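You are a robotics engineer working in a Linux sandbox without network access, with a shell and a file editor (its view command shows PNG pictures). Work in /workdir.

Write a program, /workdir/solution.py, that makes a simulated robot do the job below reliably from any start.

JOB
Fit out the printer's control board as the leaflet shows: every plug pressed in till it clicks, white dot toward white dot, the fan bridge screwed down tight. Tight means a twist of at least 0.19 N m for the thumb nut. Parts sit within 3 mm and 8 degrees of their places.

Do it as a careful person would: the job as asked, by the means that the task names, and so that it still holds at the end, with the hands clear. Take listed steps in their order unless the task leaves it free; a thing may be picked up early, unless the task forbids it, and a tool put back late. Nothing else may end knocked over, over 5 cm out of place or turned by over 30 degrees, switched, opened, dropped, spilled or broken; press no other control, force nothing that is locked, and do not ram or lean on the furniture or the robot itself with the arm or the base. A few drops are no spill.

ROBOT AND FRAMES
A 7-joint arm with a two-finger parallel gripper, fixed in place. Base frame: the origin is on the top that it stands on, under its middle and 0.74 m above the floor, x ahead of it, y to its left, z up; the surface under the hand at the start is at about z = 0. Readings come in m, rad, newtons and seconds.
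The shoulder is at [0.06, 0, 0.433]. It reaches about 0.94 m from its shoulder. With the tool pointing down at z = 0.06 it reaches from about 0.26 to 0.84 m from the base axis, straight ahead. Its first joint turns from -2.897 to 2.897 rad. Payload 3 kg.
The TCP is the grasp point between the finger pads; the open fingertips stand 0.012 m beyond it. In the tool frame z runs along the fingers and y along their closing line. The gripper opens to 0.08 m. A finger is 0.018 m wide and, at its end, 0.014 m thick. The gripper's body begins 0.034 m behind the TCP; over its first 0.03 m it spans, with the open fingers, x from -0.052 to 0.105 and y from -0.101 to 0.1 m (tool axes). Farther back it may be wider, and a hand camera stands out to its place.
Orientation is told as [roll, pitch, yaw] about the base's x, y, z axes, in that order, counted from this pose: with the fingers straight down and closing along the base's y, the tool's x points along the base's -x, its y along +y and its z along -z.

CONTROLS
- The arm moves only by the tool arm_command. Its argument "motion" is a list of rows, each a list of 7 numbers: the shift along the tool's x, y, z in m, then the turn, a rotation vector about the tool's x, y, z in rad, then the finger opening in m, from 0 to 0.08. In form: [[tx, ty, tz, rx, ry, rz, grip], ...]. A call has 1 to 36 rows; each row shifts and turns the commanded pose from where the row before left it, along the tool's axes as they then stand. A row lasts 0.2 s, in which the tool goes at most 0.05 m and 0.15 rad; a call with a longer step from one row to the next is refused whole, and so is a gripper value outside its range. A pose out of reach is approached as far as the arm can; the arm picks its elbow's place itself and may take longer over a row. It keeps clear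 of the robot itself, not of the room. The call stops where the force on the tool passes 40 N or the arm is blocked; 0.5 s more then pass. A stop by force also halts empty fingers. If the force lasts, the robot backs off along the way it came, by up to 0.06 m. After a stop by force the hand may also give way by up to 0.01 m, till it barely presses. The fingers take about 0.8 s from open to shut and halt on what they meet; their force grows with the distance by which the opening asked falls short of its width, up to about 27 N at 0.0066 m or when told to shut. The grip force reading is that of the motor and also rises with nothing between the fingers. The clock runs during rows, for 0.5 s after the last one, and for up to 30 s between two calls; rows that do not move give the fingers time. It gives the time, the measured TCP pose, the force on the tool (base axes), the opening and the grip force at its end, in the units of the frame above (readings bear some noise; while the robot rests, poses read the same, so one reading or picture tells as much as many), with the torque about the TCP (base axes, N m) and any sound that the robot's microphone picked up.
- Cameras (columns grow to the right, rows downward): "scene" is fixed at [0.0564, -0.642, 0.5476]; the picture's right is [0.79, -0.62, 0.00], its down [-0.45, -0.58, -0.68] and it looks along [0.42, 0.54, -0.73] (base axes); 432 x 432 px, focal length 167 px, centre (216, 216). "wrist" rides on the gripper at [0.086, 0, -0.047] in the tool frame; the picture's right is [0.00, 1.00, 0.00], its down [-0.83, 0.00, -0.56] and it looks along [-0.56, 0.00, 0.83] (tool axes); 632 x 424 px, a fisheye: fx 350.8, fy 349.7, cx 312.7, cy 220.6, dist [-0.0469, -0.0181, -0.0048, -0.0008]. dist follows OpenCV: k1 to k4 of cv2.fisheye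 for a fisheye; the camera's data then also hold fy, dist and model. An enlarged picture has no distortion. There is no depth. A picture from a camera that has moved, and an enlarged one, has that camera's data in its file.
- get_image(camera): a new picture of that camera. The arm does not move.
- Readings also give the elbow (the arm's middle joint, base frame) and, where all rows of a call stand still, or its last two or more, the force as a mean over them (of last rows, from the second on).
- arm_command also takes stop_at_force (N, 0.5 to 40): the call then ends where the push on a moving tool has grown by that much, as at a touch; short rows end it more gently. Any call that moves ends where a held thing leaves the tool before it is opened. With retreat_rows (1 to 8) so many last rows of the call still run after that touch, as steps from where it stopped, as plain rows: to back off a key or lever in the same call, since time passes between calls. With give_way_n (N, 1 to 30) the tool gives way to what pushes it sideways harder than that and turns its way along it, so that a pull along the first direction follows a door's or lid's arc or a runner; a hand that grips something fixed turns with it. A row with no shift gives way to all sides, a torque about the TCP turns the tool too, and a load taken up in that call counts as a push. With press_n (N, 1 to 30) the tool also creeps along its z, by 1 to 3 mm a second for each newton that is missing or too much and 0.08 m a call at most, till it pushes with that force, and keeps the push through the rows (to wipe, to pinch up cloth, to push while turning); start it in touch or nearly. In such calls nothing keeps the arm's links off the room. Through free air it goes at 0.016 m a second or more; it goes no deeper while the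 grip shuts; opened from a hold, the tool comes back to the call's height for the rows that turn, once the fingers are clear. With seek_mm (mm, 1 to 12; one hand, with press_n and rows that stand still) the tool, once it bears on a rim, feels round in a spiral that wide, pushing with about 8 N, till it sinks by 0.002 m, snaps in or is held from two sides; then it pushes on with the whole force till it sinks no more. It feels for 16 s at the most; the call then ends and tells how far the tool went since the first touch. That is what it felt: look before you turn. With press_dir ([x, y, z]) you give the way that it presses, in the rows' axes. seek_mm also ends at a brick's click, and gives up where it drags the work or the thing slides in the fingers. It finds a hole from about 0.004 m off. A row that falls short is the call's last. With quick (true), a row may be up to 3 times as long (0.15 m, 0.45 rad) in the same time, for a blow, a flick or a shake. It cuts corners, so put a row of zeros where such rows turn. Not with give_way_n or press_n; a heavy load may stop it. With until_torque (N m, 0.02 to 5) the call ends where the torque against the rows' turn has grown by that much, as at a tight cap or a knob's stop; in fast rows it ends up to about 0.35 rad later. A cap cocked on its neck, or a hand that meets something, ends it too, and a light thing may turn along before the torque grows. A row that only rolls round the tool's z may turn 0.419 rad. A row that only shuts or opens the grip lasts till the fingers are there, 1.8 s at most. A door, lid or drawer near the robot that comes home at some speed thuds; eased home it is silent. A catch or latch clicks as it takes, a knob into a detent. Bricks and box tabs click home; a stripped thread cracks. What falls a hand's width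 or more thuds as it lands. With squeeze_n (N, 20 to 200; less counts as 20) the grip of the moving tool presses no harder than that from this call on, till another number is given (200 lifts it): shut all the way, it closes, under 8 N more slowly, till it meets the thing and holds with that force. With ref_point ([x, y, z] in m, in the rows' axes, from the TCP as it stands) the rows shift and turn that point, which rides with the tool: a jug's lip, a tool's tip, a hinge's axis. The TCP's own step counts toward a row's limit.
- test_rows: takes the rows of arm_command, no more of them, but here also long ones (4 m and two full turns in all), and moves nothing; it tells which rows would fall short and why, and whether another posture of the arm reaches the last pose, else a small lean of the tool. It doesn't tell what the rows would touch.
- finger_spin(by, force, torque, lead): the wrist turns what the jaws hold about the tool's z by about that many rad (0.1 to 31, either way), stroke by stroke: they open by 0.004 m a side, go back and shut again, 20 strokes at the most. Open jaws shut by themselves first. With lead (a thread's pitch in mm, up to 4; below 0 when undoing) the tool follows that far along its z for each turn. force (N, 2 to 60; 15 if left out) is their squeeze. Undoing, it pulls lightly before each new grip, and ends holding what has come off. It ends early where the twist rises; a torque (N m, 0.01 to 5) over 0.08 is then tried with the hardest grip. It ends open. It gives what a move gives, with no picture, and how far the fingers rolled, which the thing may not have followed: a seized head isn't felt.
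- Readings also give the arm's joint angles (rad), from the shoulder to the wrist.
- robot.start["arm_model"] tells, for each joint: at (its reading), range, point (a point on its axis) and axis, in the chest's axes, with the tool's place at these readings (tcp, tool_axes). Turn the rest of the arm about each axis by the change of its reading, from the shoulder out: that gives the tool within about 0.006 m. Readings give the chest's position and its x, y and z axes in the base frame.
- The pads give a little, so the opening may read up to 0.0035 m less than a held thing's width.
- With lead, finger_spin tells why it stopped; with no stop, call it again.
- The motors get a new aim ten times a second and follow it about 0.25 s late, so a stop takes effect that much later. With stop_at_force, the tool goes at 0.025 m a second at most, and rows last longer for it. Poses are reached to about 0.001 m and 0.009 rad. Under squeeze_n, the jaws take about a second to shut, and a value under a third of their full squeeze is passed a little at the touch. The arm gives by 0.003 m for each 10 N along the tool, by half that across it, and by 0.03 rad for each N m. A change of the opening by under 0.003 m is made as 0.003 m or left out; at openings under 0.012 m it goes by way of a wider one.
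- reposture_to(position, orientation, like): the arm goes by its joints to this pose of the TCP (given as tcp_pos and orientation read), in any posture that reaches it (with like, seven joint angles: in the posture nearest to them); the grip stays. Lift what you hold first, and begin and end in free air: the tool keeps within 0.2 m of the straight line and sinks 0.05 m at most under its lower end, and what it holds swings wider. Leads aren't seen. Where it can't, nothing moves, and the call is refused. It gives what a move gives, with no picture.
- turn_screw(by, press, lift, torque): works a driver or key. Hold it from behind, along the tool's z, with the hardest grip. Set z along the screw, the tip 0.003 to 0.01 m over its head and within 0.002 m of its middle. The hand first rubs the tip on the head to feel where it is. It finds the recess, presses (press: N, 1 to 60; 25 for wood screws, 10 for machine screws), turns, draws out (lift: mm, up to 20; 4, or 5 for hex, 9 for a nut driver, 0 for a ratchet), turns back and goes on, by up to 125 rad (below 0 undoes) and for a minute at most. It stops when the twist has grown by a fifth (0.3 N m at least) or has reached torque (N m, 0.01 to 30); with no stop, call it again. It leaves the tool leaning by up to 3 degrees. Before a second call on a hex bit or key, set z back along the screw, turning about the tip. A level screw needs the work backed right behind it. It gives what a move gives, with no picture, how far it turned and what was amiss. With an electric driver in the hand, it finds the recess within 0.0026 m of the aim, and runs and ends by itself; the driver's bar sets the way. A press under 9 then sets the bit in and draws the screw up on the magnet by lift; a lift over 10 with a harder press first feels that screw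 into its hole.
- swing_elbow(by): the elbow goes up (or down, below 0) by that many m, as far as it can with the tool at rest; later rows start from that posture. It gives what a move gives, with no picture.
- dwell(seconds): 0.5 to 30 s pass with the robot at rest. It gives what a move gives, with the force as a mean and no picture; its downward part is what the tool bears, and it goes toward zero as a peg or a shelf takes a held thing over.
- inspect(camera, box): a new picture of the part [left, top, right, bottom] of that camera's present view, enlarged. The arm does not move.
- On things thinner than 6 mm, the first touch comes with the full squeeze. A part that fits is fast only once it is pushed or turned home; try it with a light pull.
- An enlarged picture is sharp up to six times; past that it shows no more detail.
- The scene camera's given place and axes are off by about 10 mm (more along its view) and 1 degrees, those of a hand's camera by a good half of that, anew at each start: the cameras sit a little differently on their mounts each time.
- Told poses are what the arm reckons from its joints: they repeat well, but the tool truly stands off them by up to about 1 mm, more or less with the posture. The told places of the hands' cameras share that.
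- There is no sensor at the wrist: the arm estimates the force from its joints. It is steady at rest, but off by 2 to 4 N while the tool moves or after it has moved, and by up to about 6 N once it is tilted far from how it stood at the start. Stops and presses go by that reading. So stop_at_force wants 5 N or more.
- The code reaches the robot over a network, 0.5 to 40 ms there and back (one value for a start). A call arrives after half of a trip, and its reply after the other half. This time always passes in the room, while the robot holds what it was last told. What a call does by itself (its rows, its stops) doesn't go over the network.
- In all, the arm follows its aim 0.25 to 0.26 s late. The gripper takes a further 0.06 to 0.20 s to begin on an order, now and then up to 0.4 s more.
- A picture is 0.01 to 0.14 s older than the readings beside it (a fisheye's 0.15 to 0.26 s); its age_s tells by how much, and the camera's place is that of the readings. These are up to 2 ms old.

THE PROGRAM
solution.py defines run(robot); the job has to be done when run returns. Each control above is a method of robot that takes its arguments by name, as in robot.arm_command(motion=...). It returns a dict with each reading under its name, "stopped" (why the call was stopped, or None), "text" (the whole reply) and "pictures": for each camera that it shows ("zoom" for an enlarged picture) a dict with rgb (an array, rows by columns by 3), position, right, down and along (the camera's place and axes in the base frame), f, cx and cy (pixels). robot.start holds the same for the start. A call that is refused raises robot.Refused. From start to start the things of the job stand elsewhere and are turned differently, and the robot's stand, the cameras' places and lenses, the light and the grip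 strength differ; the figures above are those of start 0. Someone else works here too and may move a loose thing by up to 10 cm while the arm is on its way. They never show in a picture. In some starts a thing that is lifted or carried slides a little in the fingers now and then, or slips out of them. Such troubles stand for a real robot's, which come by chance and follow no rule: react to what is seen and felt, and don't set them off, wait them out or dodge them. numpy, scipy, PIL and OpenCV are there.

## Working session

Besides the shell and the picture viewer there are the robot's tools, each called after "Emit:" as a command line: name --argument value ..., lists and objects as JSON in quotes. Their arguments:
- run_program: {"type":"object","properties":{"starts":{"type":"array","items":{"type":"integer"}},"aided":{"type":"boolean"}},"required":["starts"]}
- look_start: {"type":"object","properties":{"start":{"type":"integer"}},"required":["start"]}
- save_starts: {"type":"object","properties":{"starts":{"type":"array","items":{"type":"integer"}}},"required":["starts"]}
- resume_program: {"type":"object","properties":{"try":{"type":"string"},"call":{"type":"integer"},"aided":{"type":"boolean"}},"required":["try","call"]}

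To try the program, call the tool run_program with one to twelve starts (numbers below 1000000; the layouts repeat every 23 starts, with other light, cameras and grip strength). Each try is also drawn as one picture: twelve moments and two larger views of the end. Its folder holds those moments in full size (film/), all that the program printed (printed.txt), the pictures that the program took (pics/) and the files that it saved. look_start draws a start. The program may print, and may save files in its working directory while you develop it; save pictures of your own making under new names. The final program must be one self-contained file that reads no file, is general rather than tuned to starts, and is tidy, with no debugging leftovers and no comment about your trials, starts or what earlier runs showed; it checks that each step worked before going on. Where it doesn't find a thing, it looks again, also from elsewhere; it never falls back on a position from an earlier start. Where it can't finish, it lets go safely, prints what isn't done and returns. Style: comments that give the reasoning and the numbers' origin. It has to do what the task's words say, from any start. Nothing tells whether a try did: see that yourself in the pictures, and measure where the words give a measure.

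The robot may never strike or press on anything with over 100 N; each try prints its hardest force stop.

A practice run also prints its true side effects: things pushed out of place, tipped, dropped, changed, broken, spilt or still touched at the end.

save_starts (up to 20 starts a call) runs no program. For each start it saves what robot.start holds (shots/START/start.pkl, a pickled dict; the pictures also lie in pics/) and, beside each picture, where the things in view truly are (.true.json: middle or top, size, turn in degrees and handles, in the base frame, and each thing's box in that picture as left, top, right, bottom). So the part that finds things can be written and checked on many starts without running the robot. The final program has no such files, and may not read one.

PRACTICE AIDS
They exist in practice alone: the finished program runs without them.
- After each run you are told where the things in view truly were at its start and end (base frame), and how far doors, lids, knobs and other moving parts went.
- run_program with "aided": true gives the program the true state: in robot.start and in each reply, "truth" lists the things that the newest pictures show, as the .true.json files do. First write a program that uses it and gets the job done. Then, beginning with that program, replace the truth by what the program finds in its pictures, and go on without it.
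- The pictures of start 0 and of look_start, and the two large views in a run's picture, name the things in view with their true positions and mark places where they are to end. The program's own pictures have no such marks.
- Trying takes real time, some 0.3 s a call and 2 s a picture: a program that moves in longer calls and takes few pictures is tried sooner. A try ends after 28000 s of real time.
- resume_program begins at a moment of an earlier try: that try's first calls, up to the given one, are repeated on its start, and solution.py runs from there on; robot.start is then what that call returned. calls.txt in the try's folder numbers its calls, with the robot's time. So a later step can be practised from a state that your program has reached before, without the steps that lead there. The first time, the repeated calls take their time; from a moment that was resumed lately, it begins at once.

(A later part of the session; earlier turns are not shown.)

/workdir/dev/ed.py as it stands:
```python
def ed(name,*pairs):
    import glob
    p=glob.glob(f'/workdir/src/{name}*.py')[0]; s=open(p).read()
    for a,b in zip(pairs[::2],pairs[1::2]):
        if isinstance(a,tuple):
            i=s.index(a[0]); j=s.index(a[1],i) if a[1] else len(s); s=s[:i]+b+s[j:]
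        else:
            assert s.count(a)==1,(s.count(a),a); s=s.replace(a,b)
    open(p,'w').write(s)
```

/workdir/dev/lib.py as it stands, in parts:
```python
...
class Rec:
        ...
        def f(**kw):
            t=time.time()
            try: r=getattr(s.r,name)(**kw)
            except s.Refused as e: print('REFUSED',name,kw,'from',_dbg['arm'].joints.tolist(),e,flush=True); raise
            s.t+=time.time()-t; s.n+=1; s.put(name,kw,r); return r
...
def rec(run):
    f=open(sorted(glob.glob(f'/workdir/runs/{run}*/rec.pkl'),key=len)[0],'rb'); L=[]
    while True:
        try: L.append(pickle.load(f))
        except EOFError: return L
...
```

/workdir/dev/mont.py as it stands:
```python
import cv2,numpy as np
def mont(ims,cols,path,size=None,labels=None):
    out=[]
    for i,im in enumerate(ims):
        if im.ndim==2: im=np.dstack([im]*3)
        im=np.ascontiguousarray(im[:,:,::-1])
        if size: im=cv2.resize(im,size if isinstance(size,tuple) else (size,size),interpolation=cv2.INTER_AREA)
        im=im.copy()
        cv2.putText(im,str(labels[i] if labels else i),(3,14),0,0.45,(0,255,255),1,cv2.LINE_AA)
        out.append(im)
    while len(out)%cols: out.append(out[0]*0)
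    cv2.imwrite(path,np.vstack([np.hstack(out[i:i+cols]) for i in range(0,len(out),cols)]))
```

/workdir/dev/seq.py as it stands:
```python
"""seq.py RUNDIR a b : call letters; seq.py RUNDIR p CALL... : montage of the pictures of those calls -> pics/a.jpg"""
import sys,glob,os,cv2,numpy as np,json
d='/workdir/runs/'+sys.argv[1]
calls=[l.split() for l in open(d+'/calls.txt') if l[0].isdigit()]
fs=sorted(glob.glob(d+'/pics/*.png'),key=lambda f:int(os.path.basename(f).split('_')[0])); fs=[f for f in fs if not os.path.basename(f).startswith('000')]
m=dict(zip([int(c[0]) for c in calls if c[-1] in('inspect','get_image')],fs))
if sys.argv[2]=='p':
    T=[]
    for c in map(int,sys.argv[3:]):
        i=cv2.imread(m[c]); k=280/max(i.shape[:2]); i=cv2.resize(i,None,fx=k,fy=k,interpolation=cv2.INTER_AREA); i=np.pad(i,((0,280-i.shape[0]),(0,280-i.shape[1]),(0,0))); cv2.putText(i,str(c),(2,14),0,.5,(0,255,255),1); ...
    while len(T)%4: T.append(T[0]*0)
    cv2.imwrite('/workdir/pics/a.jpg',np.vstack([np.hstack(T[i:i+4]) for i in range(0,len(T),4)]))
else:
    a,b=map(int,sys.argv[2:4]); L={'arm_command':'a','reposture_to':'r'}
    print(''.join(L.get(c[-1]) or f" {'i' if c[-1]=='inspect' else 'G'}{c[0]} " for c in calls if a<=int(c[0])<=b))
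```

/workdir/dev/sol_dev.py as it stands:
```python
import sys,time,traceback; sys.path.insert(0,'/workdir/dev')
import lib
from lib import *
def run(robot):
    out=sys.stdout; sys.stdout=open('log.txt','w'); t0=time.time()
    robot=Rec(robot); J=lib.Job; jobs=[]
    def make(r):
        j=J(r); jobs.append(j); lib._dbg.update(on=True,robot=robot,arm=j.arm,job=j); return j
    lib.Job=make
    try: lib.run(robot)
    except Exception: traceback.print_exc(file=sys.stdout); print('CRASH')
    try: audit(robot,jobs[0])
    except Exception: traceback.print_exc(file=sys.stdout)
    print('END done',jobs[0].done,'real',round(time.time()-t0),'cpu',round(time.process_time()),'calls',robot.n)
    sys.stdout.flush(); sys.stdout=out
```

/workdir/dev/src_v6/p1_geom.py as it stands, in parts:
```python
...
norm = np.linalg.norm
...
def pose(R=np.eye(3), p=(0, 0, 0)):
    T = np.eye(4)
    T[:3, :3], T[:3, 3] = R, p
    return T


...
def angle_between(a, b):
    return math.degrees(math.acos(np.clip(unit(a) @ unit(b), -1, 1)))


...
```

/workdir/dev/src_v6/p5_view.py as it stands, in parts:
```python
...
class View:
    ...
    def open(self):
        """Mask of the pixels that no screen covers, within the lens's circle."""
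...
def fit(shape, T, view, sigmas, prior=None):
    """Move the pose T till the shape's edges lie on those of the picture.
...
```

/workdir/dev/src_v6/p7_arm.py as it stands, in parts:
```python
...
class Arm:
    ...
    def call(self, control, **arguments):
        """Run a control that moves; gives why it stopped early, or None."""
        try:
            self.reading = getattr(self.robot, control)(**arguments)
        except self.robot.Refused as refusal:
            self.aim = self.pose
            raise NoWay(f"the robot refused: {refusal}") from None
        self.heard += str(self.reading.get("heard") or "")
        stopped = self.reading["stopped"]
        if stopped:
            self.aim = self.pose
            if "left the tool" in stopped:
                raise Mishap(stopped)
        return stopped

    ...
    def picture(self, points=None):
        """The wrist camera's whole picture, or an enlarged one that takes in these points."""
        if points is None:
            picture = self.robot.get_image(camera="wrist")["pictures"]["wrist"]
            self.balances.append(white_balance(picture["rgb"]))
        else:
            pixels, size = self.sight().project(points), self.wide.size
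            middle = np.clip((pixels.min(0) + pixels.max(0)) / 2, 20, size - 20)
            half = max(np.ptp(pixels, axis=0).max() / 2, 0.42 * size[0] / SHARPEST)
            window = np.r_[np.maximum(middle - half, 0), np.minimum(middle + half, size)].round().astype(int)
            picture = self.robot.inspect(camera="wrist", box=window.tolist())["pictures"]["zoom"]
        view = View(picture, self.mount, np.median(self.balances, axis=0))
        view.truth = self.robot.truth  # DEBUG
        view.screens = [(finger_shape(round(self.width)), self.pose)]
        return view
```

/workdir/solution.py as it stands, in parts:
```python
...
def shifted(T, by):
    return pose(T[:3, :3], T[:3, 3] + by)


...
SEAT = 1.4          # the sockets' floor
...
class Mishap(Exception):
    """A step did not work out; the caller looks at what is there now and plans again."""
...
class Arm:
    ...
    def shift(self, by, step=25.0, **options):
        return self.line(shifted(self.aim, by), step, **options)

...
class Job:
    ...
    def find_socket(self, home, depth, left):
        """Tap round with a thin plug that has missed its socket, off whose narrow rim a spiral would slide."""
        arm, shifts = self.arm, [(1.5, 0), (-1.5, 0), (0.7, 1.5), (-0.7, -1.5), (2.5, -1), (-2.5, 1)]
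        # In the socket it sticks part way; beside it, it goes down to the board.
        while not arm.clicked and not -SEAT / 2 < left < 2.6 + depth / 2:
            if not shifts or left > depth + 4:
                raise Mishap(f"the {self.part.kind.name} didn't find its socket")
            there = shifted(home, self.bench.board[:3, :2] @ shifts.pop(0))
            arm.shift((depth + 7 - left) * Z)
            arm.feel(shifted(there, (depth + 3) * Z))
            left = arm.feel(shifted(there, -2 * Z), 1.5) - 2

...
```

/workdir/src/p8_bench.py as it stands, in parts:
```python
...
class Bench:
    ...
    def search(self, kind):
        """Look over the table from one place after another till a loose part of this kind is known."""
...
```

```bash
cd /workdir/dev && cat > t_dropdist.py <<'EOF'
from lib import *
from multiprocessing import Pool
def one(f):
    run=f.split('/')[3]; out=[]
    try: L=rec(run)
    except Exception: return out
    def th(r):
        t=r.get('truth') or []; return t['things'] if isinstance(t,dict) else t
    seen=[]
    for i,(n,kw,r) in enumerate(L):
        if 'left the tool' in (r.get('stopped') or ''):
            p=np.array(r['tcp_pos'])*1000; known={(x['name'],tuple(x['centre'])) for l in L[:i] for x in th(l[2])}
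            got=None
            for l in L[i+1:i+40]:
                if l[0] not in('inspect','get_image'): continue
                c=[x for x in th(l[2]) if x['centre'][2]<0.05 and 'holder' not in x['name'] and not any(k==x['name'] and norm(np.subtract(q,x['centre']))<0.003 for k,q in known)]
                if c: got=min(c,key=lambda x:norm(np.array(x['centre'])*1000-p)); break
            a=Arm.__new__(Arm); a.reading=r
            if got: out.append((round(norm(np.array(got['centre'][:2])*1000-p[:2])),run,i,n[:4],got['name'],round(angle_between(a.pose[:3,2],-Z)),round(L[i-1][2].get('width',0)*1000),round(r['width']*1000),round(p[2])))
    return out
with Pool(4) as P: R=sum(P.map(one,sorted(glob.glob('/workdir/runs/0[2-6]*/rec.pkl'))),[])
R.sort(); d=np.array([r[0] for r in R]); print(len(d),np.percentile(d,[25,50,75,90,95,100]))
for r in R[-14:]: print(r)
EOF
timeout 550 python t_dropdist.py
```

```text
96 [ 25.   53.5 113.  156.  222.5 502. ]
(140, '034_start44', 112, 'repo', 'blue motor driver', 32, 13, 0, 105)
(144, '041_start120', 132, 'repo', 'blue motor driver', 0, 13, 0, 92)
(149, '033_start14', 311, 'repo', 'green terminal plug', 39, 14, 0, 102)
(155, '022_start7', 416, 'repo', 'green terminal plug', 47, 9, 0, 89)
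(157, '038_start102', 395, 'repo', 'green terminal plug', 1, 14, 0, 91)
(164, '062_start148', 850, 'arm_', 'white spacer', 1, 16, 0, 78)
(175, '034_start38', 208, 'repo', 'blue motor driver', 48, 13, 0, 90)
(180, '038_start102', 209, 'repo', 'blue motor driver', 39, 13, 0, 135)
(222, '052_start129', 710, 'repo', 'green terminal plug', 37, 14, 0, 94)
(224, '061_start116', 327, 'arm_', 'green terminal plug', 51, 14, 0, 64)
(240, '053_start142', 221, 'arm_', 'blue motor driver', 0, 13, 0, 68)
(241, '049_start138', 274, 'repo', 'blue motor driver', 35, 13, 0, 93)
(292, '054_start126', 890, 'arm_', 'white spacer', 0, 16, 0, 72)
(502, '034_start38', 550, 'arm_', 'green terminal plug', 0, 14, 0, 87)
```

```bash
cd /workdir; python dev/seq.py 063_start177 50 1278 | sed 's/ i[0-9]* /i/g'; ls runs/063_start177/film | head -20; cat > /tmp/m.py <<'EOF'
import cv2,glob,numpy as np,sys
T=[]
for d in sorted(glob.glob(f'/workdir/runs/{sys.argv[1]}_*')):
    i=cv2.imread(d+'/film.png')[600:,660:1260]; i=cv2.resize(i,(510,340),interpolation=cv2.INTER_AREA); cv2.putText(i,d[-3:],(4,18),0,.6,(0,0,255),2); T.append(i)
while len(T)%3: T.append(T[0]*0)
cv2.imwrite('/workdir/pics/a.jpg',np.vstack([np.hstack(T[i:i+3]) for i in range(0,len(T),3)]))
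EOF
python /tmp/m.py 063
```

```text
arriaaaaarriaaaarriaaiaiaaaaaaaaaaariarriaaaarrriaaaaarriaaaarrriaaiaiaaaaaaaaaariarrrrirriaaaarrrriaaaaarriaaaarrriaaaar G171 iirriariaaaaaariarriaaaarriaaaaarriaaaarrrrriaaiaiaaaaaaaaaaariarriaaaarrriaaaaarriaaaaraar G263 rir G267 iriaaaaraaaaarrrrirrrrriaaaarrr G299 rirrrirrrrriaaaarrrriaaaaarriaaaarriaaaaarriaaaarrrriaaiaiaaaaaariarrrriaaaarrrrrriaaaaarriaaaarrriaaiaiaaaaaariarriaaaarrrriaaaaarriaaaarriaaaaarriaaaarrriaaiaiaaaaaaaaaaariarriaaaarrrrriaaaaarriaaaarrriaaaaarriaaaarrriaaiaiaaaaaaaaaaariarriaaaarrrriaaaaarriaaaarrrriaaiaiaaaaaarriaaaaaaaaariariaaaarrriaaaaarriaaaarrrrrrrrrrriaaiaiaaaaaarriaaaaaaaaaariarriaaaarriaaaaarriaaaarrriaaiaiaaaaaariariaaaarrrriaaar G710 iirir G716 iiriaaaariaaiaiaaaaaaariaaaaaariarriaaaarrrirrraar G767 iiirirriaaaarrrriaaaaarriaaaarrrriaaiaiaaaaaaaaaaaaaaaaaaaarraarr G833 iriririaaaaaarr G849 ririaaaaaar G861 ririaaaaaar G873 rirriaaaaaarr G887 riririaaaarriaaaaarriaaaarrrriaaiaiaaaaaaaaaaaaaaaaaaaaaaarrrraaaaaarrr G959 iiririrrriaaaarrrrriaaiaiaaaaaaaaaaaaaaaaaaaaaaaaarrrraaaaaarrr G1023 iiririrrriaaaarrrrriaaiaiaaaaaaaaaarriaaaaaaaaaariaririrrirrraaaarrrriaaiaiaaaarriaaaarrriaaiaiaaaariaaaarrriaaiaiaaaarrriaaaarrriaaiaiaaaaaaaaraaaaaaaaaaaaaaaaaaraaaarriririraaaarrriaaaaarriaaaarrrrrriaaiaiaaaaaaaaraaaaaaaaaaaaaaaaaaraaaaraaaaaaaaaraaaar
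00_0s.png
01_49s.png
02_98s.png
03_198s.png
04_308s.png
05_478s.png
06_654s.png
07_807s.png
08_996s.png
09_1359s.png
10_1675s.png
11_2028s.png
```

View /workdir/pics/a.jpg

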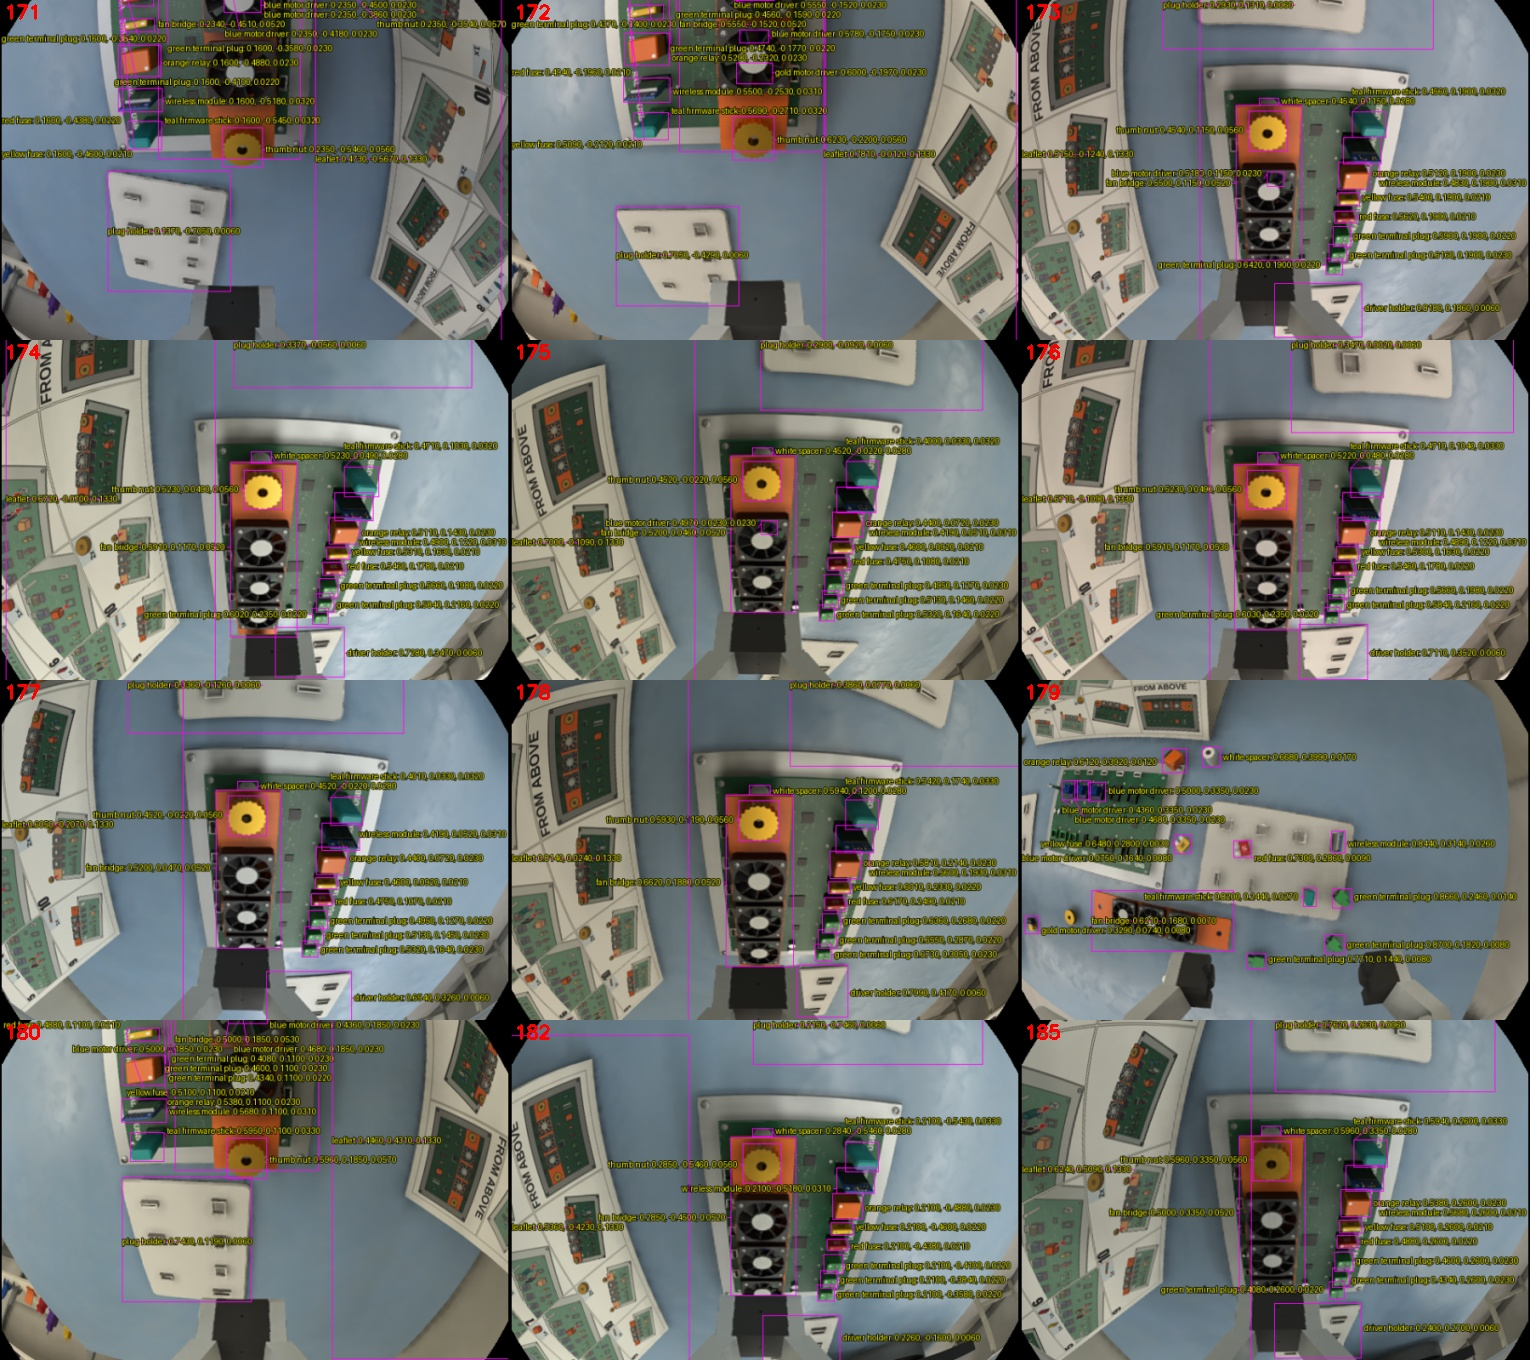

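```bash
cd /workdir && python dev/seq.py 063_start177 760 1075
```

```text
 i760 rrraar G767  i768  i769  i770 r i772 rr i775 aaaarrrr i784 aaaaarr i792 aaaarrrr i801 aa i804 a i806 aaaaaaaaaaaaaaaaaaaarraarr G833  i834 r i836 r i838 r i840 aaaaaarr G849 r i851 r i853 aaaaaar G861 r i863 r i865 aaaaaar G873 r i875 rr i878 aaaaaarr G887 r i889 r i891 r i893 aaaarr i900 aaaaarr i908 aaaarrrr i917 aa i920 a i922 aaaaaaaaaaaaaaaaaaaaaaarrrraaaaaarrr G959  i960  i961 r i963 r i965 rrr i969 aaaarrrrr i979 aa i982 a i984 aaaaaaaaaaaaaaaaaaaaaaaaarrrraaaaaarrr G1023  i1024  i1025 r i1027 r i1029 rrr i1033 aaaarrrrr i1043 aa i1046 a i1048 aaaaaaaaaarr i1061 aaaaaaaaaar i1073 ar
```

```bash
cd /workdir && cmp solution.py dev/final_v6.py; python dev/seq.py 063_start177 p 792 806 836 840 853 891 908 922 969 984 1033 1048
```

```text
(no output)
```

View /workdir/pics/a.jpg

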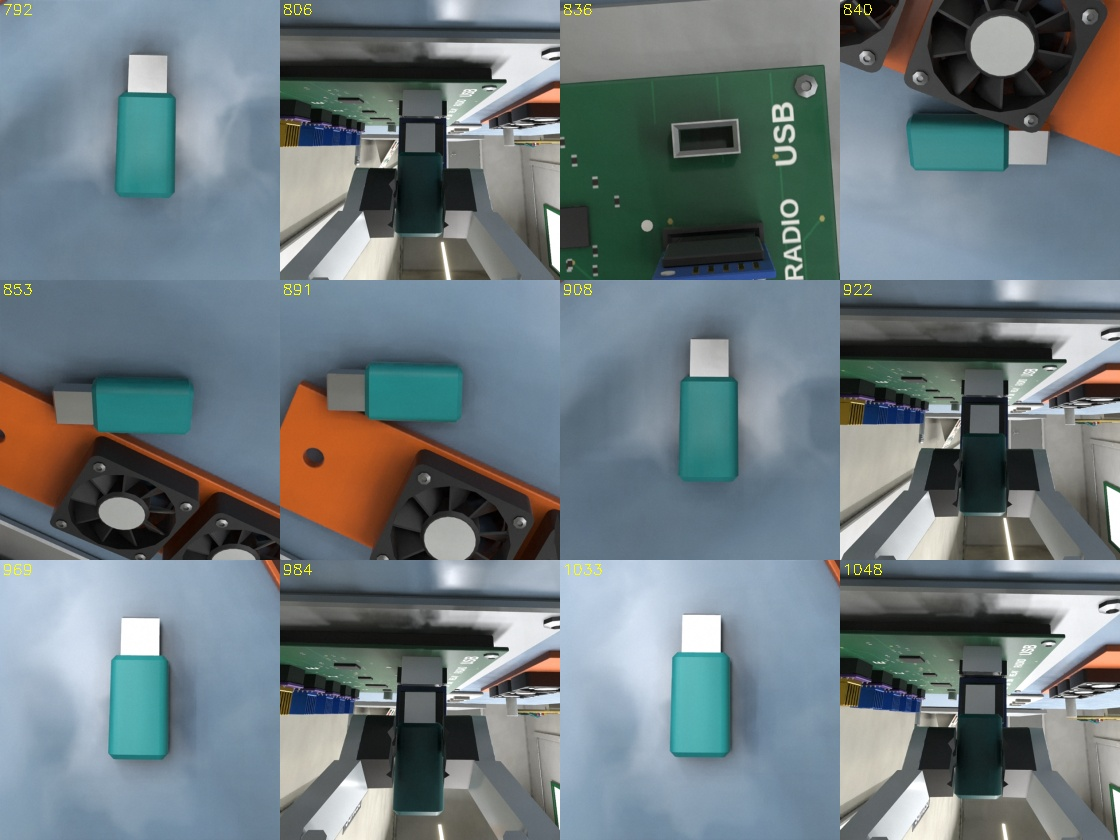

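```bash
cd /workdir; cat > dev/t_tap.py <<'EOF'
import re,glob,sys,numpy as np,collections
S=[]
for f in sorted(glob.glob('/workdir/runs/0[3-9]*/log.txt')):
    if int(f.split('/')[3][:3])<int(sys.argv[1]): continue
    cur=None
    for l in open(f):
        m=re.search(r'\] plan (.*) purpose=fit.*lean=(\S+).*up=\[(.*?)\]',l)
        if m: plan=(m[1],m[2],float(m[3].split()[2]))
        m=re.search(r'c(\d+)\] enter +left=(\S+)',l)
        if m and plan[0].split()[-1] in('stick','module','fuse'): cur=[f.split('/')[3],m[1],plan,[float(m[2])],'']; S.append(cur)
        m=re.search(r'\] tap +left=(\S+)',l)
        if m and cur: cur[3].append(float(m[1]))
        m=re.search(r'\] (DONE|MISHAP +text=.{40})',l)
        if m and cur: cur[4]=m[1]; cur=None
print(collections.Counter((s[2][0],s[2][2]>-0.8) for s in S))
for s in S:
    if len(s[3])>1 or s[4]!='DONE' or (s[2][2]>-0.8 and 'fuse' not in s[2][0]): print(*s)
EOF
python dev/t_tap.py 38
```

```text
Counter({('red fuse', True): 32, ('yellow fuse', True): 30, ('wireless module', False): 27, ('firmware stick', False): 26, ('firmware stick', True): 9, ('wireless module', True): 6, ('red fuse', False): 1, ('yellow fuse', False): 1})
038_start108 703 ('firmware stick', '0', -1.0) [13.99] MISHAP  text=the firmware stick didn't find its socke
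038_start108 739 ('firmware stick', '7', -0.75) [4.93] DONE
049_start140 926 ('firmware stick', '0', -0.92) [8.41, 4.21] DONE
052_start129 1069 ('firmware stick', '5', -0.65) [9.45, 4.65] DONE
052_start136 1179 ('wireless module', '3', -0.64) [6.22, 6.32, 6.32, 6.22, 6.12, 1.02] DONE
052_start136 1255 ('firmware stick', '2', -0.97) [8.16, 8.16, 3.46] DONE
052_start145 825 ('wireless module', '10', -0.65) [4.63] DONE
053_start126 669 ('red fuse', '0', -0.58) [-1.52, -1.62, -1.92, -1.82, -1.82, -1.52, -1.62] MISHAP  text=the red fuse didn't find its socket at=[
053_start126 923 ('firmware stick', '0', -0.95) [8.46, 8.46, -2.04, 8.66, -2.34, 8.16, -1.94] MISHAP  text=the firmware stick didn't find its socke
053_start126 1001 ('firmware stick', '5', -0.68) [8.98, 4.88] DONE
053_start131 726 ('wireless module', '4', -0.66) [3.55] DONE
053_start137 770 ('wireless module', '14', -0.63) [6.8, 6.8, 3.9] DONE
054_start145 731 ('wireless module', '0', -0.63) [3.2] DONE
059_start116 664 ('firmware stick', '5', -0.63) [8.79, 8.99, -1.21, 8.79, -1.41, 8.69, -1.31] MISHAP  text=the firmware stick didn't find its socke
059_start139 668 ('firmware stick', '0', -0.71) [5.27] DONE
059_start162 820 ('wireless module', '0', -1.0) [7.5, 7.3, 4.6] DONE
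061_start116 641 ('red fuse', '0', -1.0) [-1.41, -1.51, -1.61, -1.31, -1.51, -0.91, -1.51] MISHAP  text=the red fuse didn't find its socket at=[
061_start116 939 ('firmware stick', '0', -0.72) [9.98, 5.08] DONE
061_start139 648 ('wireless module', '0', -1.0) [6.45, 7.25, 7.75, 7.55, 7.65, 7.45, 7.05] MISHAP  text=the wireless module didn't find its sock
061_start139 1005 ('firmware stick', '2', -0.62) [10.75, 10.45, -0.05] MISHAP  text=the firmware stick stands askew in its s
061_start139 1070 ('firmware stick', '5', -0.64) [8.93, 8.83, 8.93, 9.13, 8.83, 4.13] DONE
061_start162 742 ('wireless module', '0', -1.0) [7.72, 7.72, 4.52] DONE
061_start162 791 ('firmware stick', '0', -0.67) [9.26, 9.46, 5.96] DONE
062_start148 690 ('wireless module', '0', -1.0) [6.81, 6.61, 5.61, 5.01] MISHAP  text=the wireless module stands askew in its 
062_start148 750 ('wireless module', '4', -0.57) [6.63, 6.03, 3.33] DONE
062_start162 819 ('wireless module', '0', -0.97) [8.3, 7.1, 8.3, 8.7, 6.3, 8.1, 8.1] MISHAP  text=the wireless module didn't find its sock
```

```bash
cd /workdir/dev && cat > /tmp/e4.py <<'EOF'
import sys; sys.path.insert(0,'/workdir/dev')
from ed import ed
ed('pa',
('''        arm, shifts = self.arm, [(1.5, 0)''','''            arm.shift((depth + 7 - left) * Z)'''),
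'''        arm, last = self.arm, (0, 0)
        # In the board's frame, as far apart as the lead-in allows, and farthest across the plug's thin side.
        shifts = [(side * x, side * y) for x, y in ((1.5, 0), (0.7, 1.5), (2.5, -1), (4.3, 0)) for side in (1, -1)]
        # In the socket it sticks part way; beside it, 3 mm off or more, it goes down to the board.
        while not arm.clicked and not -SEAT / 2 < left < 2.6 + depth / 2:
            shifts = [shift for shift in shifts if left > 0 or abs(shift[0] - last[0]) > 2]
            if not shifts or left > depth + 4:
                raise Mishap(f"the {self.part.kind.name} didn't find its socket")
            last = shifts.pop(0)
            there = shifted(home, self.bench.board[:3, :2] @ last)
''')
EOF
python /tmp/e4.py && cd /workdir && python dev/build.py final && python dev/lint.py solution.py && cp solution.py dev/final_v7.py && rm -rf dev/src_v7 && cp -r src dev/src_v7; grep -n "def find_socket" -A 17 solution.py; awk 'length>120' solution.py
```

```text
2553 lines
unused {'run'}
score undefined {'tests', 'views', 'frame'}
by_edges undefined {'view', 'kind', 'point', 'floor'}
look_at unused {'camera'}
2287:    def find_socket(self, home, depth, left):
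2288-        """Tap round with a thin plug that has missed its socket, off whose narrow rim a spiral would slide."""
2289-        arm, last = self.arm, (0, 0)
2290-        # In the board's frame, as far apart as the lead-in allows, and farthest across the plug's thin side.
2291-        shifts = [(side * x, side * y) for x, y in ((1.5, 0), (0.7, 1.5), (2.5, -1), (4.3, 0)) for side in (1, -1)]
2292-        # In the socket it sticks part way; beside it, 3 mm off or more, it goes down to the board.
2293-        while not arm.clicked and not -SEAT / 2 < left < 2.6 + depth / 2:
2294-            shifts = [shift for shift in shifts if left > 0 or abs(shift[0] - last[0]) > 2]
2295-            if not shifts or left > depth + 4:
2296-                raise Mishap(f"the {self.part.kind.name} didn't find its socket")
2297-            last = shifts.pop(0)
2298-            there = shifted(home, self.bench.board[:3, :2] @ last)
2299-            arm.shift((depth + 7 - left) * Z)
2300-            arm.feel(shifted(there, (depth + 3) * Z))
2301-            left = arm.feel(shifted(there, -2 * Z), 1.5) - 2
2302-
2303-    def push(self, force, home):
2304-        """Push a plug down till it clicks, with about that force at most; `home` is the tool's pose by then.
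```

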